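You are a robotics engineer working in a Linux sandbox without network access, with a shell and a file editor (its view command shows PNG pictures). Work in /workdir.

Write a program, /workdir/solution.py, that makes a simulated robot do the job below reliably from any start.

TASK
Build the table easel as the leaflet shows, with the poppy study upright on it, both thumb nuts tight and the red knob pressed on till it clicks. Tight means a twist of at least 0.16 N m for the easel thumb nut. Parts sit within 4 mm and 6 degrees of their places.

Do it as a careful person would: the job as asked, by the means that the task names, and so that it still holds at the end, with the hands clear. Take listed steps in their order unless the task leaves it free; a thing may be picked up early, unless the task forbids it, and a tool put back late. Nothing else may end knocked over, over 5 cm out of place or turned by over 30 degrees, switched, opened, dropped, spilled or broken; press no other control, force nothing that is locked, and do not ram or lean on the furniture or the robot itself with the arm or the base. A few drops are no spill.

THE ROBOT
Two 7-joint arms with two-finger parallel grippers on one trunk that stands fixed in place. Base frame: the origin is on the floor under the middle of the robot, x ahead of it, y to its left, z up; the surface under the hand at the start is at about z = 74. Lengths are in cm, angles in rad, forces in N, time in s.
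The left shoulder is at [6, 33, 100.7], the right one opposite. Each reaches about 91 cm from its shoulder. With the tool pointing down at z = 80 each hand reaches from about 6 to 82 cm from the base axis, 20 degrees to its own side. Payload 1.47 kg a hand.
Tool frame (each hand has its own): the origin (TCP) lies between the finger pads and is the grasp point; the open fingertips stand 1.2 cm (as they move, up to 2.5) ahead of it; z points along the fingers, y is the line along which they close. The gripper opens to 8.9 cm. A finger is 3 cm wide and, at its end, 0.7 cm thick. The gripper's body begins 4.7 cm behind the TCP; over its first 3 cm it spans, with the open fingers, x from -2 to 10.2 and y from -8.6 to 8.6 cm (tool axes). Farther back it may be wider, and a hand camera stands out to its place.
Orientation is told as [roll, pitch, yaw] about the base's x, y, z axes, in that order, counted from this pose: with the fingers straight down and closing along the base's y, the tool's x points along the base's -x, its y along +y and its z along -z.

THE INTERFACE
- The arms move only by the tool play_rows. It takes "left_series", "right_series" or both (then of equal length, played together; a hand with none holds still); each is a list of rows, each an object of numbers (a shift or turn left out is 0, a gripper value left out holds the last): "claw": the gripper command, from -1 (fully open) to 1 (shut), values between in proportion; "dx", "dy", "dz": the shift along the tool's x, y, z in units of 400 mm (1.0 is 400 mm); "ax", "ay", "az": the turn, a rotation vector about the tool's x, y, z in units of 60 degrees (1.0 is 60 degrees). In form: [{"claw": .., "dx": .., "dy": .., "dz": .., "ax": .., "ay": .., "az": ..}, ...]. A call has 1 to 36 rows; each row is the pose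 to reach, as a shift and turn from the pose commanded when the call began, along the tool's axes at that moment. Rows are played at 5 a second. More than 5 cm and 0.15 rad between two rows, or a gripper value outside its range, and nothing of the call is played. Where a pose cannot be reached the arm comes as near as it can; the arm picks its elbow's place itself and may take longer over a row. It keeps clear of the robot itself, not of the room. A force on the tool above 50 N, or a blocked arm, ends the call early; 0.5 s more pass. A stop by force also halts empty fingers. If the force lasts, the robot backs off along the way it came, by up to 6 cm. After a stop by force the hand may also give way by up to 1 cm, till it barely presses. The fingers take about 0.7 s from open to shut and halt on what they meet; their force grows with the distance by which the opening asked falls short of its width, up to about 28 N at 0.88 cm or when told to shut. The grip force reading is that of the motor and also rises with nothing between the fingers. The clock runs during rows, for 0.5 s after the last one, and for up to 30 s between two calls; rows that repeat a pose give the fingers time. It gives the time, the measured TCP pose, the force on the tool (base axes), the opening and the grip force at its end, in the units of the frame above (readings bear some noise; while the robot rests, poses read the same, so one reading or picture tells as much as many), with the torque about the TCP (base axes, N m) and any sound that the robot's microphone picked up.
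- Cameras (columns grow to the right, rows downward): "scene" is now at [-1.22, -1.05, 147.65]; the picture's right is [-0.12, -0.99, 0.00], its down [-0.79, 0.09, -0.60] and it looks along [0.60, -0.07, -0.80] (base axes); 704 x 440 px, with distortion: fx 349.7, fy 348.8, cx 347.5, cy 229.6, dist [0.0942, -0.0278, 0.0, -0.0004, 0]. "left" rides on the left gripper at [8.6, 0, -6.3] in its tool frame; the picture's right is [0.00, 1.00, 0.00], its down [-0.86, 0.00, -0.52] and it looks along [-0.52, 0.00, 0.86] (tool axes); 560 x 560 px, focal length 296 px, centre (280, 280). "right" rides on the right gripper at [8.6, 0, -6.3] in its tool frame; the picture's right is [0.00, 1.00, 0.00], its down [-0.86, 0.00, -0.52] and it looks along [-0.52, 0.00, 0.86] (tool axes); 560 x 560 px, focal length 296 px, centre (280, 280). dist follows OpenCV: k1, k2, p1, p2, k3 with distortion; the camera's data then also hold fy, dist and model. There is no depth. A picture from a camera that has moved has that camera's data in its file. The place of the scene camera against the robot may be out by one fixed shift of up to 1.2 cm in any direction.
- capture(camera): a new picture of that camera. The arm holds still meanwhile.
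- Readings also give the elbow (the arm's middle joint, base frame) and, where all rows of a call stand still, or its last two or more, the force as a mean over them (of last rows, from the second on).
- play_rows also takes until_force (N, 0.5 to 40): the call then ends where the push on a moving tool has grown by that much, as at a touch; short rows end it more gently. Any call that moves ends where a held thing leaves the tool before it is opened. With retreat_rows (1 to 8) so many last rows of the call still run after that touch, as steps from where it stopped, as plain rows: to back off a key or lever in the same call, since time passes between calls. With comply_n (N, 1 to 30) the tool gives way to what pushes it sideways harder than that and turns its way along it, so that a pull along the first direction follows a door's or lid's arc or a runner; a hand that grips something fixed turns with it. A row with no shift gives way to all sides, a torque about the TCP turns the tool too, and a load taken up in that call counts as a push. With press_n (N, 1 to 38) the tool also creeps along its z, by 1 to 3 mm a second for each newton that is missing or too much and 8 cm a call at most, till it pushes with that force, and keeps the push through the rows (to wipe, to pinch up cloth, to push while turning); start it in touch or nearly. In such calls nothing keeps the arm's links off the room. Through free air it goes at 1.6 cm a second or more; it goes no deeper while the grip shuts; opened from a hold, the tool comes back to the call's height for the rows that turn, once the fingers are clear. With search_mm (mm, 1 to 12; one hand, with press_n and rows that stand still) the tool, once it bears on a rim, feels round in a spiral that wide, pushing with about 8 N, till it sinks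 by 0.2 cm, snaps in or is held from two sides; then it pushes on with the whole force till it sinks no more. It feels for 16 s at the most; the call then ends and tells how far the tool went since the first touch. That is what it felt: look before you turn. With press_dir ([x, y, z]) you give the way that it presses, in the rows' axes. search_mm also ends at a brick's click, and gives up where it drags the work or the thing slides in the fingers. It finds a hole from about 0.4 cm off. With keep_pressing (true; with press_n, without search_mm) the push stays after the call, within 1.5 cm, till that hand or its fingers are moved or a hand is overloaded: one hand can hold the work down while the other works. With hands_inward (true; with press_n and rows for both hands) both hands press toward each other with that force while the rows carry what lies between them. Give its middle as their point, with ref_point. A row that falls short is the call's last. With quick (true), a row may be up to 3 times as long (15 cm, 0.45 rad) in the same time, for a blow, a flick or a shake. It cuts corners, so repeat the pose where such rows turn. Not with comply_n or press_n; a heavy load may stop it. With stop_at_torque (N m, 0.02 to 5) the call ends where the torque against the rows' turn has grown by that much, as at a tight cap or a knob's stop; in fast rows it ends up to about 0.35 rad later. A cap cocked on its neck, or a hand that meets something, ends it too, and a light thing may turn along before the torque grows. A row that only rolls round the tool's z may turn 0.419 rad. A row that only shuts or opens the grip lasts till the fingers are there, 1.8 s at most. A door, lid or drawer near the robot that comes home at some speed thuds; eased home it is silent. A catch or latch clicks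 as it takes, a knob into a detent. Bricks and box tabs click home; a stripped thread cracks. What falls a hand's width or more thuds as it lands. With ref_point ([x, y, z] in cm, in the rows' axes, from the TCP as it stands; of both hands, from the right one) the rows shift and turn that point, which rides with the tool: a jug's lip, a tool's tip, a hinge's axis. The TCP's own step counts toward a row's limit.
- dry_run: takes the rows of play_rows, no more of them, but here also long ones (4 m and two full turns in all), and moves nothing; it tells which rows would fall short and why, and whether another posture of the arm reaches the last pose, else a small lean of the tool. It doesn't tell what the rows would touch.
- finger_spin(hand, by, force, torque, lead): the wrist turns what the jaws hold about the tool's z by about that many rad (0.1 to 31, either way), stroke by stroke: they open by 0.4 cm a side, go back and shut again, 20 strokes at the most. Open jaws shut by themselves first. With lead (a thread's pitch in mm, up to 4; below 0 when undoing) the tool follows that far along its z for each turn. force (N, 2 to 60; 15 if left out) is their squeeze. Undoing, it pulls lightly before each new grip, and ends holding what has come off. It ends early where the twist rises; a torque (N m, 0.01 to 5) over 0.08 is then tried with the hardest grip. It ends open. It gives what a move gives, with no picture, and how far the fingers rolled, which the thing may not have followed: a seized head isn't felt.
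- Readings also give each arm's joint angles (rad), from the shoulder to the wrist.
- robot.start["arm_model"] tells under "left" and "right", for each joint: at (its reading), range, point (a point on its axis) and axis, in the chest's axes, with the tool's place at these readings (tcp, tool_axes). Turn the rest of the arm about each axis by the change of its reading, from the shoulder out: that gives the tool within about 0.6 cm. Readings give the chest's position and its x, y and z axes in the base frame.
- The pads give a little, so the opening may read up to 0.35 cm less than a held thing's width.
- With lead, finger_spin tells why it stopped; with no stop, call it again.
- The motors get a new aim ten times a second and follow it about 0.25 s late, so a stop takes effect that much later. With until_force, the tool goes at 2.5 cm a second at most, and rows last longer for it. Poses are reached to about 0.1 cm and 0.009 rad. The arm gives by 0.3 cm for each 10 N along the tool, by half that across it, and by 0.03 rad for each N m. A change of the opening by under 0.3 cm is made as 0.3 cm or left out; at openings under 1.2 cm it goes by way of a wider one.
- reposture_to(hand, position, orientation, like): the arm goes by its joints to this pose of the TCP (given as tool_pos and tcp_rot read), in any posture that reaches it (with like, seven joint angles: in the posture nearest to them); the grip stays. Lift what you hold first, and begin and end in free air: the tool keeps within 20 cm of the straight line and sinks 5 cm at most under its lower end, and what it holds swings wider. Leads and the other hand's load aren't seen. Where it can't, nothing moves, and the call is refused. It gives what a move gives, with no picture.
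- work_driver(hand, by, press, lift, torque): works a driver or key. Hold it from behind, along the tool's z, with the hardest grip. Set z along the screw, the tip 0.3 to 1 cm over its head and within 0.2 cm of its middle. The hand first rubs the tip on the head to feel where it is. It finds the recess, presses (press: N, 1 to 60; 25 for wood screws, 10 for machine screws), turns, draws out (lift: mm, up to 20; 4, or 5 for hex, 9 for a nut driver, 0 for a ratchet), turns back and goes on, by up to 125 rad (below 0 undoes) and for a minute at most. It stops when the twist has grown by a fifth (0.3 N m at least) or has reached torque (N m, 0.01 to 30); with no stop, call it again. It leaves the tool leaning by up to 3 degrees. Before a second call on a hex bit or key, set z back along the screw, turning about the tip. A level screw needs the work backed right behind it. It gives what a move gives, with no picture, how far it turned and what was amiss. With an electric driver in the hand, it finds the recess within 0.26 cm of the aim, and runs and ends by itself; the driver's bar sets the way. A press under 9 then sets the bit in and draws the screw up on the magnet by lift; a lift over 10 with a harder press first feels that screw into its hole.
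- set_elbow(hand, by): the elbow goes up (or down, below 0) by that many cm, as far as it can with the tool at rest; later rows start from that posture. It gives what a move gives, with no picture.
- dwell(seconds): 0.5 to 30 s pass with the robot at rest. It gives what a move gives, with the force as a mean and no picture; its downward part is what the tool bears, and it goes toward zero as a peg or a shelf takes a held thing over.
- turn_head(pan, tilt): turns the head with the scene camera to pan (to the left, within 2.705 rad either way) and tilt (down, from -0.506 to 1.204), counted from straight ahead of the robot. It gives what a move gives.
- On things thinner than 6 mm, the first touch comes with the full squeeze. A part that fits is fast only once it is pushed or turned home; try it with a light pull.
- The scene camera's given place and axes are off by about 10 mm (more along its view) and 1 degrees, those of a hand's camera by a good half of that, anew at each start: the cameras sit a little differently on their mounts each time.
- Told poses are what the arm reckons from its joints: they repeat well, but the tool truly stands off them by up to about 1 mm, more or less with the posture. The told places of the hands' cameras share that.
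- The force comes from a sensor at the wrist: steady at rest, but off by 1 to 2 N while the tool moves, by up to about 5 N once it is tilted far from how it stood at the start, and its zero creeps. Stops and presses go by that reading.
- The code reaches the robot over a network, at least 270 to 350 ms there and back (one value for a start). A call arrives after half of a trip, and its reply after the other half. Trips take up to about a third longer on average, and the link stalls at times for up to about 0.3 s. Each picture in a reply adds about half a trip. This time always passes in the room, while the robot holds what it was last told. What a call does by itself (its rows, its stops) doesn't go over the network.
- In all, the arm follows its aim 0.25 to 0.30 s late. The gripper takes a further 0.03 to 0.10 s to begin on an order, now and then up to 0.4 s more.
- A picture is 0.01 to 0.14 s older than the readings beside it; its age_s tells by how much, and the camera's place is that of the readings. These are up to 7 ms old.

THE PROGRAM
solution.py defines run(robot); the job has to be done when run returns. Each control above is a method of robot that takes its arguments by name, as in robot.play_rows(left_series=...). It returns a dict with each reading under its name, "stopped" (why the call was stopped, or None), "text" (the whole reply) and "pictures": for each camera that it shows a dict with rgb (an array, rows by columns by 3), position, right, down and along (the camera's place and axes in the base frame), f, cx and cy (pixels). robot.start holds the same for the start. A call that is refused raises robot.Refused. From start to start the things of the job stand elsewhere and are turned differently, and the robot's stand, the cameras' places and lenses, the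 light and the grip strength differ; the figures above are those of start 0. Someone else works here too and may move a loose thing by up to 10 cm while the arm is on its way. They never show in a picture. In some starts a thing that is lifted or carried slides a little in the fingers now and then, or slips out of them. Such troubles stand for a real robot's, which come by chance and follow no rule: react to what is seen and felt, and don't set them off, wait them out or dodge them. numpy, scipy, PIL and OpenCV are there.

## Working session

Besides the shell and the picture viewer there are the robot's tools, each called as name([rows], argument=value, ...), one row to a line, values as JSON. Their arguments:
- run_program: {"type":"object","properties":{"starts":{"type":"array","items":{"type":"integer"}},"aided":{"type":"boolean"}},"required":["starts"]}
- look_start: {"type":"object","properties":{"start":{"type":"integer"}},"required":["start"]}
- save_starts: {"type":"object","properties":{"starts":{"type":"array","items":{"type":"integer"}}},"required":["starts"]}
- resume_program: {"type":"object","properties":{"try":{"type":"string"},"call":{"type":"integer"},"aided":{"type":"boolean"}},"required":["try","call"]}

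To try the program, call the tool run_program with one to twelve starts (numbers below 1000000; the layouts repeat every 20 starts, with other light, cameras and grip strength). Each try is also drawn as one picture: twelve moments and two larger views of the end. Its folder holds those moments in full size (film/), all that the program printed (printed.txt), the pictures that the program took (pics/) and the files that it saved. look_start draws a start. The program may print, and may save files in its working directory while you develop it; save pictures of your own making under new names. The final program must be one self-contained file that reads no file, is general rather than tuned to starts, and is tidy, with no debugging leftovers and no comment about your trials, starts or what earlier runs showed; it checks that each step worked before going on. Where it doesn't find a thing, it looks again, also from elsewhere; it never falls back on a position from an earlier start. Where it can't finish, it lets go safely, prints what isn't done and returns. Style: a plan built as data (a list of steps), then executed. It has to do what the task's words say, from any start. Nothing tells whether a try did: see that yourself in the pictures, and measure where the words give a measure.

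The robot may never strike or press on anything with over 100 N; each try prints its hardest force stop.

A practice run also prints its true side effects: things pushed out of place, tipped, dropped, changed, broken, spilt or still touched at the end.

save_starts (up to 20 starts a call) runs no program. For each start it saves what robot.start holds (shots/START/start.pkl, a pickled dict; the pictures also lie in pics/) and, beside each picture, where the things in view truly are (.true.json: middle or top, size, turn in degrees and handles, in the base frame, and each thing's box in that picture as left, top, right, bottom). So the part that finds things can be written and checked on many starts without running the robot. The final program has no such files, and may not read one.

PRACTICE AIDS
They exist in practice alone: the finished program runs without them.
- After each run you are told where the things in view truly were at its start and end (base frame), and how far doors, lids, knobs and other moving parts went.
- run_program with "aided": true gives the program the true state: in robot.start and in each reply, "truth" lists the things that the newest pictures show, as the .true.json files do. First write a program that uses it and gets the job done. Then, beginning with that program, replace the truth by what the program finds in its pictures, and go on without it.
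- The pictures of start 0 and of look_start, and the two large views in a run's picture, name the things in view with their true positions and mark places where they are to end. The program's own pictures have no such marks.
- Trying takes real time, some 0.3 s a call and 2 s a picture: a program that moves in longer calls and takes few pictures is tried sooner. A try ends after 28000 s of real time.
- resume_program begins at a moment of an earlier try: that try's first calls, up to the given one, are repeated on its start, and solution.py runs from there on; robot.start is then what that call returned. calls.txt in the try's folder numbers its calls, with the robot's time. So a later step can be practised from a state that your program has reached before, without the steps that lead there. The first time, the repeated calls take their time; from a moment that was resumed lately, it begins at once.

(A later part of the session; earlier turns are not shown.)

```bash
cd /workdir; ./lg.sh 020_start60 "STEP left thumb" 48;  ./lg.sh 020_start63 "STEP right pin" 34
```

```text
 435 894.4 ==== STEP left thumb nut
 435 894.4 relay nut
 435 894.4 grasp nut right 5 6.290 [43.313 -2.487 77.263]
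 439 901.6 measured [[nut [57] 0.900]] 1.000 #150
 439 901.6 off by [0.083 0.000]
 442 906.0 still there 74 0.784 #151
 444 909.5 missed
 445 910.9 grasp nut left 4 6.410 [43.051 -2.307 76.64 ]
 450 919.7 measured [[nut [43] 0.910]] 1.000 #152
 450 919.7 off by [0.627 0.000]
 453 924.6 still there 65 0.800 #153
 455 927.6 left play_rows stopped in row 3 (left hand): the held thing left the tool; the commanded pose is now the measured one force [ 0. -0.2 -1.3] opening 0.000
 455 927.6 TROUBLE the nut slipped out of the fingers
 460 932.2 measured [[base [240 0] 0.930]] 1.000 #154
 462 932.2 found again: nut [45.797 -3.586 74.001] [ 0. -0. 1.] True
 462 932.2 relay nut
 462 932.2 grasp nut left 5 7.460 [44.377 -2.999 77.309]
 465 938.9 measured [[nut [54] 0.900]] 1.000 #155
 465 938.9 off by [0.113 0.000]
 468 944.0 still there 69 0.797 #156
 470 948.0 missed
 479 966.5 TROUBLE no hand can get at the nut
 481 966.5 measured [[base [126 0] 0.910]] 1.000 #157
 481 966.5 relay nut
 481 966.5 TROUBLE no hand can get at the nut
 483 966.5 measured [[base [126 0] 0.900]] 1.000 #158
 495 995.9 measured [[base [99 118 91 59 105 87] 0.920]] 1.000 #159
 495 995.9 measured [[stand [9 46 0 73 84 72] 0.890]] 1.000 #160
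 495 995.9 measured [[study [0 23 0 80 84 76] 0.710]] 1.000 #161
 495 995.9 measured [[study [0 23 0 80 84 76] 0.720]] 3.000 #162
 495 995.9 measured [[study [0 23 0 80 85 76] 0.720]] 9.000 #163
 495 995.9 measured [[tray [68 107 41 151 110 126] 0.910]] 1.000 #164
 495 995.9 measured [[clamp [33 3 58 0 0 0] 0.830]] 1.000 #165
 495 995.9 measured [[pot [0 2 0 0 5 62] 0.780]] 1.000 #166
 495 995.9 measured [[beaker [43 49 41 32 55 25] 0.810]] 1.000 #167
 495 995.9 measured [[knob [26 22 24 2 21 0] 0.840]] 1.000 #168
 495 995.9 measured [[nut [20 21 2 20 17 0] 0.880]] 1.000 #169
 495 995.9 relay nut
 495 995.9 grasp nut right 5 8.170 [44.476 -2.942 77.299]
 498 1001.4 measured [[nut [57] 0.890]] 1.000 #170
 498 1001.4 off by [0.057 0.000]
 501 1006.3 still there 74 0.823 #171
 503 1010.1 missed
 504 1011.6 grasp nut left 5 8.490 [44.421 -2.949 77.302]
 509 1021.7 measured [[nut [54] 0.910]] 1.000 #172
 509 1021.7 off by [0.158 0.000]
 512 1026.7 still there 69 0.813 #173
 514 1030.7 missed
 160 279.9 ==== STEP right pin
 160 279.9 relay pin
 160 279.9 grasp pin left 1 1.320 [ 29.237 -19.743 77.622]
 164 289.6 measured [[pin [48] 0.910]] 1.000 #49
 164 289.6 off by [0.157 0.002]
 167 294.7 still there 51 0.863 #50
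 170 298.9 measured [[pin [17] 0.880]] 1.000 #51
 170 298.9 measured [[pin [18] 0.830]] 3.000 #52
 170 298.9 measured [[pin [20] 0.800]] 9.000 #53
 170 298.9 in hand [-0.03 0.079 -0.019 0. -0.002 -0. ]
 172 300.9 measured [[pin [17] 0.940]] 1.000 #54
 172 300.9 in hand [-0.029 0.09 -0.016 0. -0.004 -0. ]
 175 308.7 left play_rows TOUCH 8 [0. 0.8 0.3] opening 0.760
 177 311.3 relay pin
 177 311.3 grasp pin left 1 0.980 [ 29.168 -19.749 77.625]
 180 314.9 measured [[pin [50] 0.910]] 1.000 #55
 180 314.9 off by [0.254 0.009]
 183 320.1 still there 51 0.804 #56
 186 323.4 measured [[pin [24] 0.830]] 1.000 #57
 186 323.4 measured [[pin [23] 0.830]] 3.000 #58
 186 323.4 measured [[pin [21] 0.860]] 9.000 #59
 186 323.4 in hand [-0.058 0.006 -0.033 0.001 -0.002 0.006]
 188 325.4 measured [[pin [23] 0.910]] 1.000 #60
 188 325.4 in hand [-0.052 -0.002 -0.028 0.001 -0.002 0.005]
 191 332.3 left play_rows TOUCH 7 [0.2 0.3 0.8] opening 0.800
 193 335.1 relay pin
 193 335.1 grasp pin left 1 0.990 [ 29.168 -19.749 77.625]
 196 338.6 measured [[pin [50] 0.900]] 1.000 #61
 196 338.6 off by [0.125 0.023]
 199 343.6 still there 51 0.804 #62
 202 346.9 measured [[pin [26] 0.850]] 1.000 #63
 202 346.9 in hand [-0.106 0.01 -0.071 0.001 -0.001 0.003]
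 204 348.8 measured [[pin [23] 0.780]] 1.000 #64
 204 348.8 measured [[pin [22] 0.910]] 3.000 #65
```

```bash
cd /workdir; cat > w4.py <<'E'
from rp import *
R=Replay('020_start63'); b=R.state('left_brace'); sc=b.scene; VERB[0]=0
print(b.site, sc.base.T[:3,3], yaw_of(sc.base.T))
step=[s for s in PLAN if s.name=='right pin'][0]; kind=KINDS['pin']; fit_=b.wishes(kind,SPARE)
nm=lambda s:(s.arm.side,kind.grips.index(s.grip),round(s.cost,2),s.tag)
for t in sc.loose():
    if t.kind is kind: print('picks',t.T[:3,3],[nm(s) for s in b.picks(t,fit_)])
for st in (step,step.otherwise):
    print('seat',[nm(s) for s in b.seatings(st,fit_,sc.base.T,sc.boxes(sc.loose()))],[nm(s) for s in b.seatings(st,fit_,sc.base.T,sc.boxes([]))])
for T in sc.slots(kind): print('slot',T[:3,3],[nm(s) for s in b.stances(fit_,[T@u for u in kind.turns],Thing.LIFT,sc.boxes(sc.every('pin')))])
E
python3 w4.py; grep rehearsed runs/020_start63/dbg.txt | cut -c1-150; cat src/g_scene.py
```

```text
[ 54. -10.   0.] [ 55.039 -10.786  74.006] -0.16014609676822625
picks [ 32.253 -19.025  75.979] [('left', 1, np.float64(1.32), np.int64(0)), ('left', 2, np.float64(2.19), np.int64(0)), ('right', 2, np.float64(3.61), np.int64(0))]
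picks [ 33.133 -22.721  75.979] [('left', 1, np.float64(1.32), np.int64(0)), ('left', 2, np.float64(2.18), np.int64(0)), ('right', 2, np.float64(3.84), np.int64(0))]
seat [('right', 0, np.float64(1.13), np.int64(0)), ('right', 0, np.float64(1.14), np.int64(1)), ('right', 0, np.float64(1.22), np.int64(14)), ('right', 0, np.float64(1.33), np.int64(15)), ('right', 1, np.float64(1.72), np.int64(14)), ('left', 0, np.float64(2.58), np.int64(14))] [('right', 0, np.float64(1.13), np.int64(0)), ('right', 0, np.float64(1.14), np.int64(1))]
seat [('left', 0, np.float64(0.82), np.int64(0))] [('left', 0, np.float64(0.82), np.int64(0))]
slot [ 32.183 -19.025  75.984] [('left', 1, np.float64(1.3), np.int64(0)), ('left', 2, np.float64(2.18), np.int64(0)), ('right', 2, np.float64(3.62), np.int64(0))]
slot [ 33.07  -22.72   75.984] [('left', 1, np.float64(1.3), np.int64(0)), ('left', 2, np.float64(2.18), np.int64(0)), ('right', 2, np.float64(3.85), np.int64(0))]
  17   38.0 rehearsed [ 54. -10.   0.] 14.800 [0.6 0.5 0.8 0.8 2.9 2.6 0.2 0.5 0.1 0.8 0.7 0.8 0.7 0.5 0.3 0.1 1.2 0.7]
  17   38.0 rehearsed [ 51.5  -13.    -0.15] 61.600 [ 0.6  0.5  0.8  0.8 50.   2.2  0.2  0.5  0.1  0.8  0.7  0.8  0.7  0.4  0.3  0.1  1.3  0.7]
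  17   38.0 rehearsed [ 54.  -10.    0.3] 61.900 [ 0.4  0.3  0.8  0.9 50.   3.1  0.2  0.4  0.1  0.8  0.7  0.8  0.7  0.4  0.3  0.1  1.2  0.7]
  17   38.0 rehearsed [ 59. -10.   0.] 62.000 [ 0.5  0.5  0.7  0.8 50.   2.6  0.2  0.6  0.1  0.8  0.7  0.8  0.7  0.5  0.3  0.1  1.2  0.7]
# ---------------------------------------------------------------------------- the scene

class Chart:
    """Pictures laid onto level planes over the table: rows along x, columns along y. It counts the
    pictures that see each cell and those that show a colour there. The known boxes hide cells;
    of them, those that are alike may show that colour themselves."""
    CELL, ORIGIN, SIZE = 0.3, np.array([12.0, -78.0]), (340, 430)

    def __init__(self, views, colour, heights, known, alike=None):
        total = np.zeros((len(heights), *self.SIZE, 2), np.float32)
        rows, columns = np.indices(self.SIZE, np.float32, sparse=True)
        for view in views:
            clear = view.clear_of(view.robot + known)
            shown = view.shows(colour) * (clear if alike is None else view.clear_of(view.robot + alike))
            layers = np.float32(np.dstack([shown, clear | shown]))
            lens = np.array([[view.f, 0, view.centre[0]], [0, view.f, view.centre[1]], [0, 0, 1]])
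            for level, height in zip(total, heights):
                warp = lens @ inv(view.T)[:3] @ [[0, self.CELL, self.ORIGIN[0]],
                                                 [self.CELL, 0, self.ORIGIN[1]],
                                                 [0, 0, TABLE + height], [0, 0, 1]]
                ahead = warp[2, 0] * columns + warp[2, 2] > -warp[2, 1] * rows
                cv2.accumulate(cv2.warpPerspective(layers, warp, self.SIZE[::-1],
                                                   flags=cv2.INTER_LINEAR | cv2.WARP_INVERSE_MAP),
                               level, np.uint8(ahead))
        self.hits, self.sights = total[..., 0], total[..., 1]
        self.seen = self.sights[0] > 0.5
        self.share = self.hits[0] / (self.sights[0] + 0.2)

    @classmethod
    def cells(cls, points):
        return np.int32(np.round((np.asarray(points)[..., :2] - cls.ORIGIN) / cls.CELL))

    @classmethod
    def stamp(cls, boxes, reach):
        """The boxes' footprint, in a square of cells about the origin."""
        mask = np.zeros((2 * reach + 1,) * 2, np.uint8)
        for corners in boxes.corners():
            points = np.int32(np.round((corners[:, 1::-1] / cls.CELL + reach) * 8))
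            cv2.fillConvexPoly(mask, cv2.convexHull(points), 1, shift=3)
        return mask

    def matches(self, boxes, turn_of_symmetry, allowed, count):
        """The likeliest poses of a footprint that has this colour inside and another round it."""
        radius = np.linalg.norm(boxes.corners()[..., :2], axis=2).max()
        yaws = np.arange(0, turn_of_symmetry, max(min(0.9 / radius, 0.26), 0.08))
        scores, stamps = [], [self.stamp(boxes.at(turn(Z, yaw)), int(radius / self.CELL) + 6)
                              for yaw in yaws]
        for inside in stamps:
            rim = (cv2.dilate(inside, np.ones((9, 9))) - cv2.dilate(inside, np.ones((3, 3))))
            scores.append(cv2.filter2D(self.share, -1, np.float32(inside / inside.sum()
                                                                  - rim / rim.sum())))
        best, which = np.max(scores, 0) * allowed, np.argmax(scores, 0)
        found = []
        while len(found) < count and best.max() > max([0.2] + [0.6 * f[1] for f in found]):
            cell = np.unravel_index(best.argmax(), best.shape)
            x, y = self.ORIGIN + self.CELL * np.array(cell)
            found.append((shift(x, y, TABLE) @ turn(Z, yaws[which[cell]]), best[cell]))
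            taken = np.argwhere(ndimage.binary_dilation(stamps[which[cell]], iterations=4))
            taken = np.clip(taken + cell - len(stamps[0]) // 2, 0, np.array(self.SIZE) - 1)
            best[tuple(taken.T)] = 0
        return found


class Cloud:
    """The room over the table, rated for holding an unknown thing of some colour."""
    HEIGHTS = np.arange(0.3, 27, 0.6)
    SCALE = np.array([Chart.CELL, Chart.CELL, 0.6])
    ORIGIN = np.r_[Chart.ORIGIN, TABLE - 0.3]

    def __init__(self, views, colour, known, alike, allowed):
        chart = Chart(views, colour, self.HEIGHTS, known, alike)
        share = np.moveaxis(chart.hits / (chart.sights + 0.7), 0, 2) ** 2 * allowed[..., None]
        self.share = np.pad(share, ((0, 0), (0, 0), (1, 0)), constant_values=-1)
        self.random = np.random.default_rng(2)

    def likeness(self, points, axes, middles):
        """How well the inner half of the points lies in the colour and the outer half beside it."""
        cells = np.rint((points @ axes.transpose(0, 2, 1) + middles[:, None] - self.ORIGIN) / self.SCALE)
        cells = np.clip(np.int32(cells), 0, np.array(self.share.shape) - 1)
        inner, outer = np.split(self.share[tuple(np.moveaxis(cells, 2, 0))], 2, 1)
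        return inner.mean(1) - np.maximum(outer, 0).mean(1) - 0.004 * (middles[:, 2] - TABLE)

    def matches(self, kind, count):
        """The likeliest distinct poses of a kind of thing, each with its likeness."""
        random, body, n = self.random, kind.shape.body, 1200
        points = kind.middle + (kind.half + 1.3) * random.uniform(-1, 1, (6000, 3))
        outside = (abs((points[:, None, None] - body.middle[:, None]) @ body.axes)[:, :, 0]
                   - body.half).max(2).min(1)
        inner, outer = points[outside < 0][:70], points[(outside > 0.5) & (outside < 1.3)]
        points = np.vstack([inner, outer[:len(inner)]]) - kind.middle
        cells = np.argwhere(self.share > max(0.4 * self.share.max(), 0.1))
        if not len(cells):
            return []
        weight = self.share[tuple(cells.T)] ** 3 * np.exp(-cells[:, 2] / 20.0)
        middles = self.ORIGIN + self.SCALE * random.choice(cells, n, p=weight / weight.sum())
        axes = Rotation.from_quat(random.normal(size=(n, 4))).as_matrix()
        score = self.likeness(points, axes, middles)
        for k, size in enumerate(np.geomspace(1.5, 0.12, 70)):
            turns = Rotation.from_rotvec(random.normal(size=middles.shape) * size * 1.5 * kind.swing)
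            tried = axes @ turns.as_matrix(), middles + random.normal(size=middles.shape) * size / 2
            new = self.likeness(points, *tried)
            better = new > score
            axes[better], middles[better], score[better] = tried[0][better], tried[1][better], new[better]
            order = np.argsort(-score)[:n if k < 30 else 300]
            axes, middles, score = axes[order], middles[order], score[order]
        found = []
        for R, middle, likeness in zip(axes, middles, score):
            T = pose(middle, R) @ pose(-kind.middle)
            if (len(found) < count and likeness > 0.6 * score[0]
                    and not any(kind.like(T, other, 1.2, 0.5) for other, _ in found)):
                found.append((T, np.sqrt(max(likeness, 0))))
        return found


class Thing:
    """One thing. Its guess is the pose of a pivot on its carrier (a hand, the base or, with
    None, the room), and the offset leads from that pivot to the thing's own frame."""
    LIFT = 8 * Z

    def __init__(self, kind):
        self.kind, self.shape = kind, kind.shape
        self.carrier, self.guess, self.offset = None, None, SAME
        self.level = True         # whether it is known to lie level
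        self.exit = self.LIFT     # the way by which it comes free
        self.seat = None
        self.misses = collections.Counter()

    @property
    def chain(self):
        return (self.carrier.chain if self.carrier else []) + [self.guess, self.offset]

    @property
    def local(self):
        return self.guess.T @ self.offset

    @property
    def T(self):
        return resolve(self.chain)[0]

    def set(self, local, carrier=None, pivot=None, level=True):
        """Without a pivot it gets one under its middle if it lies level, else one at its middle."""
        if pivot is None and level:
            boxes = self.shape.body.at(local)
            pivot = shift(*boxes.middle[0, :2], (boxes.middle - boxes.extent())[:, 2].min())
        elif pivot is None:
            pivot = local @ pose(self.kind.middle)
        self.carrier, self.guess, self.offset = carrier, Guess(pivot), inv(pivot) @ local
        self.level, self.exit = level, self.LIFT

    def doubt(self, wide=1.0):
        """Opens the guess to a new fit, as far as the thing can have moved where it is."""
        if isinstance(self.carrier, Arm):
            self.guess.doubt((0.1 * wide, 0.07, 0.08 * wide), (0.012, 0.021 * wide - 0.009, 0.012), 0)
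        elif self.carrier:
            self.guess.doubt((0.05 * wide, 0.05 * wide, 0.08 * wide), 0.022, 0.8)
        elif self.level:
            self.guess.doubt((0.15 * wide, 0.15 * wide, 0.04),
                             (0.003, 0.003, 0.4 * wide * min(self.kind.swing.min(), 0.2)),
                             (1, 1, 0, 0, 0, 1))
        else:
            self.guess.doubt(0.08 * wide, 0.2 * wide * self.kind.swing)


AS_USUAL, ON_ANY_SIDE, ANYHOW = range(3)    # how a thing that is sought may lie


class Scene:
    """What is known about the table and the things on it."""
    STOCK = ("base", "leaflet", "stand", "study", "tray", "pin", "pin", "washer", "washer", "ledge",
             "rail", "upright", "upright", "mast", "clamp", "brace", "brace", "pot", "beaker",
             "knob", "nut", "nut")
    SURE = 0.72    # the share of a thing's edges that leaves no doubt about it

    def __init__(self):
        self.things = [Thing(KINDS[name]) for name in self.STOCK]
        self.base = self.things[0]
        self.top = np.ones(Chart.SIZE, bool)
        self.bare = np.zeros(Chart.SIZE, bool)
        self.near_edge = 15.0

    def room(self):
        """The table, the wall behind it, the clutter on its far left and the side wall."""
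        edge = self.near_edge
        return Boxes.of(((edge - 1, -78, 60), (120, 130, TABLE)),
                        ((edge + 70, -99, 60), (130, 130, 200)),
                        ((edge + 35, 50, 60), (120, 130, 102)), ((-50, -140, 60), (130, -90, 200)))

    def loose(self):
        """The parts that are not yet built in."""
        return [t for t in self.known() if t.kind.grips and t is not self.base and not t.carrier]

    def movable(self):
        """The loose parts that need no holder to stand in."""
        return [t for t in self.loose() if not self.slots(t.kind)]

    def slots(self, kind):
        """The poses in which holders take a kind of part."""
        return [holder.T @ offset for holder in self.known()
                for name, offset in HOLDERS.get(holder.kind.name, []) if name == kind.name]

    def riders(self):
        return [t for t in self.things if t.carrier is self.base]

    def every(self, name):
        return [t for t in self.things if t.kind.name == name]

    def known(self, without=()):
        """The things whose place is known, but for some and what rides on those."""
        return [t for t in self.things if t.guess and not {t, t.carrier or t} & set(without)]

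    def boxes(self, without=(), which="hull"):
        return Boxes.join(getattr(t.shape, which).at(t.T) for t in self.known(without))

    def sightings(self, thing, views):
        cores = Boxes.join(t.shape.core.at(t.T) for t in self.known() if t is not thing)
        return [Sighting(view, thing.shape, thing.chain, view.robot + cores) for view in views]

    def measure(self, views, things, earlier=(), adjust=True):
        """Fits the things to the views and to earlier sightings of them, and gives the new
        sightings of each. A thing that they do not bear out is sought within wider bounds.
        Between several views the hands' poses are adjusted as well."""
        drifts = list({view.drift: None for view in views + [s.view for s in earlier]})
        drifts = drifts * (adjust and len(drifts) > 1)
        guesses, bounds, results = [t.guess for t in things] + drifts, np.ones(len(things)), []
        before = [g.T for g in guesses]
        wanted = np.array([self.SURE + 0.12 * isinstance(t.carrier, Arm) for t in things])
        counts = np.array([sum(map(len, self.sightings(thing, views))) for thing in things])
        for _ in range(3):
            for guess, T in zip(guesses, before):
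                guess.T = T
            for thing, wide in zip(things, bounds):
                thing.doubt(wide)
            for drift in drifts:
                drift.doubt(*DRIFT, 0)
            seen = [self.sightings(thing, views) for thing in things]
            rough = [(v.drift, 4 * v.drift.cov) for v in views if v.drift in drifts]
            rough += [(thing.guess, thing.guess.cov) for thing in things[::-1]]
            fit(sum(seen, list(earlier)), guesses, rough)
            LOG("measured", [(t.kind.name, [len(x) for x in s], round(support(s), 2)) for t, s in zip(things, seen)], bounds.max(), SHOW(views, sum(seen, [])))
            shares = np.array([support(s, 0.85 * count) for s, count in zip(seen, counts)])
            shares = np.where(counts < 15, wanted, shares)
            merit = shares.sum() - 0.06 * np.log(bounds).sum()
            results.append((merit, seen, [g.T for g in guesses]))
            if (shares >= wanted).all():
                break
            bounds = bounds * np.where(shares < wanted, 3, 1)
        _, seen, poses = max(results, key=lambda result: result[0])
        for guess, T in zip(guesses, poses):
            guess.T = T
        return seen

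    def confirms(self, views, thing):
        """Measures one thing; if the views do not bear it out, its guess stays as it was."""
        before = thing.guess.T
        seen = self.measure(views, [thing], adjust=False)[0]
        distance, angle = gap(before, thing.guess.T)
        jump = distance + angle * thing.kind.half.max()
        if jump < 2 and support(seen) > (0.55 if jump < 0.7 else 0.68):
            return True
        thing.guess.T = before
        return False

    def chart_table(self, views):
        """Finds the table top and the room on it that nothing unknown takes up."""
        chart = Chart(views, "table", [0], self.boxes().grown(0.5))
        bare = chart.share > 0.35
        rows = np.flatnonzero(bare.sum(1) > 0.5 * chart.seen.sum(1) + 20)
        self.near_edge = Chart.ORIGIN[0] + Chart.CELL * rows[0]
        depth = slice(rows[0], rows[0] + int(70 / Chart.CELL))
        columns = np.flatnonzero(bare[depth].sum(0) > 0.4 * chart.seen[depth].sum(0) + 10)
        self.top = np.zeros(Chart.SIZE, bool)
        self.top[depth, columns[0]:columns[-1] + 1] = True
        self.bare = self.top & ndimage.binary_closing(bare | ~chart.seen, iterations=2)

    def footprints(self, thing, rest, views):
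        """Rough level poses of a thing, each with its likeness, among no other known things."""
        kind = thing.kind
        if kind.name == "leaflet":
            x, y = np.indices(Chart.SIZE) * Chart.CELL + Chart.ORIGIN[:, None, None]
            behind = (abs(x - self.base.T[0, 3] - 16) < 12) & (abs(y - self.base.T[1, 3]) < 20)
            askew = turn(Z, -PI / 2 - 0.3)
            foot = Boxes.of(((-21, 0, 0), (21, 3, 1))).at(askew)
            return [(T @ askew @ inv(rest), 1.0) for T, _ in
                    Chart(views, kind.colour, [0], Boxes()).matches(foot, 0.61, behind, 1)]
        boxes = kind.shape.body.at(rest)
        height = (boxes.middle + boxes.extent())[:, 2].max()
        chart = Chart(views, kind.colour, [0.6 * height], self.boxes([thing]).grown(0.3))
        if kind.stands_round(rest):
            return chart.matches(boxes, 0.01, self.top, 3)
        spins = 2 if boxes.extent()[:, :2].max() > 2.4 else 8
        return [(T @ turn(Z, 2 * PI * k / spins), likeness)
                for T, likeness in chart.matches(boxes, PI, self.top, 3) for k in range(spins)]

    def lying(self, thing, views, rests, wide=1.0):
        """Guesses for a thing that lies on the table: (guess, offset, likeness, whether level)."""
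        for rest in rests:
            size = thing.shape.body.at(rest).extent().max(0)[:2]
            for T, likeness in self.footprints(thing, rest, views):
                yield (Guess(T, (*wide * (0.4 + 0.03 * size), 0.02),
                             (0.002, 0.002, min(wide * 0.5 / size.max(), 0.2))), rest, likeness, True)

    def tumbled(self, thing, views):
        """The same for a thing that may lie anyhow, also on other things."""
        kind = thing.kind
        alike = Boxes.join(t.shape.hull.at(t.T) for t in self.known([thing])
                           if t.kind.colour in (kind.colour, "white"))
        cloud = Cloud(views, kind.colour, self.boxes([thing]).grown(0.3), alike.grown(0.3), self.top)
        for T, likeness in cloud.matches(kind, 20):
            for axes in (T[:3, :3], kind.settled(T)):
                if axes is not None:
                    middle = pose(moved(T, kind.middle), axes)
                    yield Guess(middle, 0.4, kind.swing), pose(-kind.middle), likeness, False

    def find(self, thing, views, how=AS_USUAL, least=0.0):
        """Looks for a thing all over the table. It is taken as found if enough speaks for it, and
        at least the given share of its edges."""
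        kind, cores, found = thing.kind, self.boxes([thing], "core"), [(0.0, 0.0, None)]
        group = [(kind.shape, SAME)] + [(KINDS[name].shape, offset)
                                        for name, offset in HOLDERS.get(kind.name, [])]

        def rate(guess, offset, likeness, level):
            seen = [Sighting(view, shape, [guess, offset @ place], view.robot + cores)
                    for view in views for shape, place in group]
            spread = guess.cov / 4
            fit(seen, [guess], [(guess, guess.cov)] + [(guess, spread)] * (not level))
            score = support(seen) + 0.6 * likeness + 0.4 * (marked(seen) - 0.5)
            LOG("     ", kind.name, guess.T[:3, 3], (guess.T @ offset)[2, :3], level, likeness, support(seen), marked(seen), sum(map(len, seen)))
            return score - 0.05 * (not level), support(seen), (guess.T @ offset, level)

        rests, anyhow = kind.rests[:1] if how == AS_USUAL else kind.rests, how == ANYHOW
        sources = [self.lying(thing, views, rests), self.lying(thing, views, rests[:1], 2.5)]
        for source in sources + [self.tumbled(thing, views)] * (anyhow and thing is not self.base):
            found += itertools.starmap(rate, source)
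            score, share, place = max(found, key=lambda entry: entry[0])
            if score > 0.95 and share > self.SURE + 0.08 * anyhow:
                break
        if score < 0.95 or share < least:
            return False
        thing.set(place[0], level=place[1])
        return True

    def calibrate(self, views):
        """Finds the base and, from its several views, how the cameras sit on the hands."""
        mounts = list({view.mount: None for view in views})
        start, best = [(m.T, m.cov) for m in mounts], (0.75, None, None)
        wide = Guess(cm=0.9, rad=(0.012, 0.012, 0.04)).cov
        for T, _ in self.footprints(self.base, SAME, views)[:2]:
            for mount, (M, cov) in zip(mounts, start):
                mount.T, mount.home, mount.cov = M, M, cov
            self.base.guess = Guess(T, (1, 1, 0.02), (0.001, 0.001, 0.06))
            seen = [s for s in self.sightings(self.base, views) if len(s) > 40]
            slack = [Guess(cm=0.06, rad=0.002) for _ in seen]
            for s, guess in zip(seen, slack):
                s.chain = s.chain + [guess]
            fit(seen, [self.base.guess] + mounts + slack, [(guess, wide) for guess in slack])
            LOG("base", support(seen), [round(support([s]), 2) for s in seen])
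            best = max(best, (support(seen), self.base.guess, [m.T for m in mounts]),
                       key=lambda entry: entry[0])
        _, self.base.guess, fitted = best
        for k, mount in enumerate(mounts):
            mount.T, mount.cov = (fitted[k], start[k][1] / 9) if fitted else start[k]
            mount.home = mount.T
        return fitted is not None

    def refine(self, views):
        """Adjusts the cameras and the larger wooden things to each other."""
        things = [t for t in self.known() if t.kind.colour in ("beech", "walnut") and t.level]
        for thing in things:
            thing.guess.doubt((0.2, 0.2, 0.01), (0.001, 0.001, 0.02))
        links = {link: None for view in views for link in (view.drift, view.mount)}
        fit([s for t in things for s in self.sightings(t, views)],
            [t.guess for t in things] + list(links), reaches=(2.5, 1.8))

    def take_stock(self, views, how):
        """Looks for every thing whose place is not known."""
        for thing in self.things:
            if not thing.guess and self.find(thing, views, how):
                for name, offset in HOLDERS.get(thing.kind.name, []):
                    for rider in [t for t in self.every(name) if not t.guess][:1]:
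                        rider.set(thing.T @ offset)

    def review(self, views, without):
        """Checks the things on the table against the views, and finds those that have moved."""
        for thing in self.known(without):
            if (not thing.carrier and thing.kind.name != "leaflet"
                    and in_view(self.sightings(thing, views)) and not self.confirms(views, thing)):
                LOG("review:", thing.kind.name, "is doubtful")
                self.find(thing, views, ANYHOW if thing.kind.grips else AS_USUAL, self.SURE)
```

```bash
cd /workdir; cat sh.py | head -30; cat src/c_hand.py; ./lg.sh 020_start54 "STEP mast" 100 | tail -38; python3 sh.py 020_start54 111 114 119 122 128 -s 1
```

```text
"""sh.py rundir n [n...] : overlays of measurement numbers (show.pkl) -> v/s.png ; options -s scale -f (full frame)"""
from dev import *
a=sys.argv[1:]; scale=3; full='-f' in a; a=[x for x in a if x!='-f']; raw='-r' in a; a=[x for x in a if x!='-r']; box=None
if '-s' in a: i=a.index('-s'); scale=float(a[i+1]); del a[i:i+2]
if '-b' in a: i=a.index('-b'); box=int(a[i+1]); del a[i:i+2]
ims=[];labs=[]
for x in a:
    if not x.lstrip('c').isdigit():
        d=x if x.startswith('runs') else 'runs/'+x; L={e[0]:e for e in log(d)}; S={}
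        if os.path.exists(d+'/show.pkl'):
            f=open(d+'/show.pkl','rb')
            while 1:
                try: n,o=pickle.load(f); S[n]=o
                except Exception: break
        continue
    for call,ss in (S[int(x)] if x.isdigit() else [(int(x[1:]),[])]):
        im=cv2.imread(L[call][3]['file']); im=cv2.resize(im,None,fx=scale,fy=scale,interpolation=cv2.INTER_CUBIC); im=(255*(im/255.)**.8).astype(np.uint8).copy()
        for px,miss,trust in ss if not raw else []:
            for p,m,t in zip(px,miss,trust): cv2.circle(im,tuple(np.round(((p+.5)*scale-.5)*16).astype(int)),14,(0,255,0) if abs(m)<1.2 and t>.3 else (0,0,255),-1,cv2.LINE_AA,4)
        if not ss and x.isdigit() and not full: continue
        if ss and not full:
            p=ss[0][0]; lo=p.min(0)-35; hi=p.max(0)+35
            if box: c=(lo+hi)/2; lo=c-box/2; hi=c+box/2
            lo=(np.maximum(lo,0)*scale).astype(int); hi=(hi*scale).astype(int); im=im[lo[1]:hi[1],lo[0]:hi[0]]
        ims.append(im); labs.append(f'{d[5:]} #{x} c{call}')
tile(ims,'v/s.png',1700,labs)
# ---------------------------------------------------------------------------- the gripper

DOWN = np.diag([-1.0, 1.0, -1.0])
CAMERA = shift(8.62, 0, -6.28) @ turn(Y, -0.5439) @ turn(Z, PI / 2)
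WIDE_OPEN = 8.9
TIP_CORNER = 1.35
DRIFT = (0.08, 0.003)    # how far a tool truly stands off its told pose, in cm and rad


def finger_reach(opening):
    """How far the fingertips stand ahead of the TCP; they swing on 5.5 cm links."""
    return np.sqrt(5.5 ** 2 - (opening / 2 - 0.904) ** 2) - 2.954


def hand_boxes(opening):
    """The gripper in its tool frame: fingertips, pads, knuckles, body, and last the camera."""
    tip, pad = finger_reach(opening), opening / 2
    fingers = [((-wide, side * pad, tip - root), (wide, side * (pad + thick), tip - end))
               for wide, thick, root, end in ((TIP_CORNER, 0.65, 0.3, 0), (1.6, 0.65, 1.3, 0.3),
                                              (1.6, 1.25, 3.7, 1.3), (1.3, 2.2, 5.0, 3.7))
               for side in (-1, 1)]
    links = 6 + 0.3 * opening
    return Boxes.of(*fingers, ((-1.3, -links, -9.5), (1.3, -pad, tip - 5)),
                    ((-1.3, pad, -9.5), (1.3, links, tip - 5)),
                    ((-2.1, -4, -7.7), (2.1, 4, -4.7)), ((-3.8, -5, -15), (3.8, 5, -7.7)),
                    ((-5.8, -3, -11.7), (-3.3, 3, -8)), ((-4.2, -4.2, -29), (4.2, 4.2, -15)),
                    ((3.5, -0.7, -12.5), (6.5, 0.7, -9.3)), ((6.5, -0.7, -10.5), (8.5, 0.7, -7.8)),
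                    ((7.5, -1.5, -9.4), (11.0, 1.5, -5.8)))


 387 691.5 line up [[-0.105 -0.024 0.511]] [ 0.001 0.001 -0.006]
 388 696.6 pushed 0.580 of 0.600
 389 698.3 left play_rows TOUCH 4 [ 2.1 0.5 -1.3] opening 1.990
 389 698.3 pushed 0.590 of 1.500
 390 700.0 pushed 1.460 of 1.500
 391 703.1 pushed 2.400 of 2.400
 391 703.1 left -0.397
 396 707.3 measured [[base [161 246] 0.610]] 1.000 #129
 396 707.3 measured [[base [161 246] 0.660]] 3.000 #130
 396 707.3 measured [[base [161 246] 0.650]] 9.000 #131
 396 707.3 measured [[mast [174 174] 0.750] [base [162 246] 0.950]] 1.000 #132
 396 707.3 seated mast [ 0.002 0.017 0.014 0. -0.002 -0.062] share 0.749 0.500 True
 396 707.3 viewpoints 204 31 [8.955 9.115 9.117]
 398 711.6 measured [[mast [173 171 211] 0.730] [base [160 244 172] 0.940]] 1.000 #133
 398 711.6 seated mast [ 0.031 0.034 0.044 -0.003 -0.008 -0.037] share 0.731 0.250 True
 398 711.6 viewpoints 230 31 [7.951 8.308 8.771]
 399 711.6 measured [[mast [174 173 209 175] 0.750] [base [161 246 172 161] 0.940]] 1.000 #134
 399 711.6 seated mast [ 0.03 0.048 0.05 0.004 -0.004 -0.038] share 0.745 0.250 True
 399 711.6 TROUBLE the mast is not in its place
 401 711.6 measured [[base [165 182] 0.560]] 1.000 #135
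 401 711.6 measured [[base [167 183] 0.560]] 3.000 #136
 401 711.6 measured [[base [165 183] 0.560]] 9.000 #137
 436 807.6 found again: mast [64.504 12.654 76.175] [0.343 0.939 0.017] False
 436 807.6 measured [[base [167 181 182 178 163 111 148 133 75 65 95 84 169 113 104 66 97] 0.820]] 1.000 #138
 436 807.6 measured [[stand [67 0 10 8 49 33 41 9 74 70 72 0 55 0 56 81 82] 0.820]] 1.000 #139
 436 807.6 measured [[study [49 0 22 0 22 8 24 0 84 79 70 0 45 0 47 85 81] 0.660]] 1.000 #140
 436 807.6 measured [[study [49 0 22 0 22 8 24 0 84 79 70 0 47 0 47 85 81] 0.660]] 3.000 #141
 436 807.6 measured [[study [49 0 22 0 22 8 24 0 84 79 70 0 46 0 47 84 81] 0.660]] 9.000 #142
 436 807.6 measured [[tray [117 62 99 79 111 92 104 27 133 105 103 31 122 20 119 108 131] 0.840]] 1.000 #143
 436 807.6 measured [[washer [17 3 21 16 20 15 15 13 18 21 21 0 19 0 22 19 21] 0.920]] 1.000 #144
 436 807.6 measured [[washer [15 0 19 13 21 12 13 0 20 21 21 0 17 0 21 19 21] 0.900]] 1.000 #145
 436 807.6 measured [[rail [66 0 0 0 26 10 0 0 6 108 131 0 0 0 23 106 127] 0.890]] 1.000 #146
 436 807.6 measured [[clamp [0 5 14 0 39 10 0 58 0 25 0 41 0 62 0 0 0] 0.890]] 1.000 #147
 436 807.6 measured [[pot [41 0 0 14 0 0 39 0 51 64 63 0 43 0 55 62 43] 0.710]] 1.000 #148
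 436 807.6 measured [[pot [41 0 0 14 0 0 39 0 51 63 63 0 43 0 54 62 43] 0.700]] 3.000 #149
 436 807.6 measured [[pot [40 0 0 15 0 0 38 0 53 64 64 0 43 0 53 62 42] 0.700]] 9.000 #150
 436 807.6 measured [[beaker [38 0 0 0 0 0 0 0 37 11 53 0 0 0 31 26 53] 0.760]] 1.000 #151
 436 807.6 measured [[knob [18 0 21 20 0 0 20 0 26 21 25 0 22 0 26 25 26] 0.770]] 1.000 #152
```

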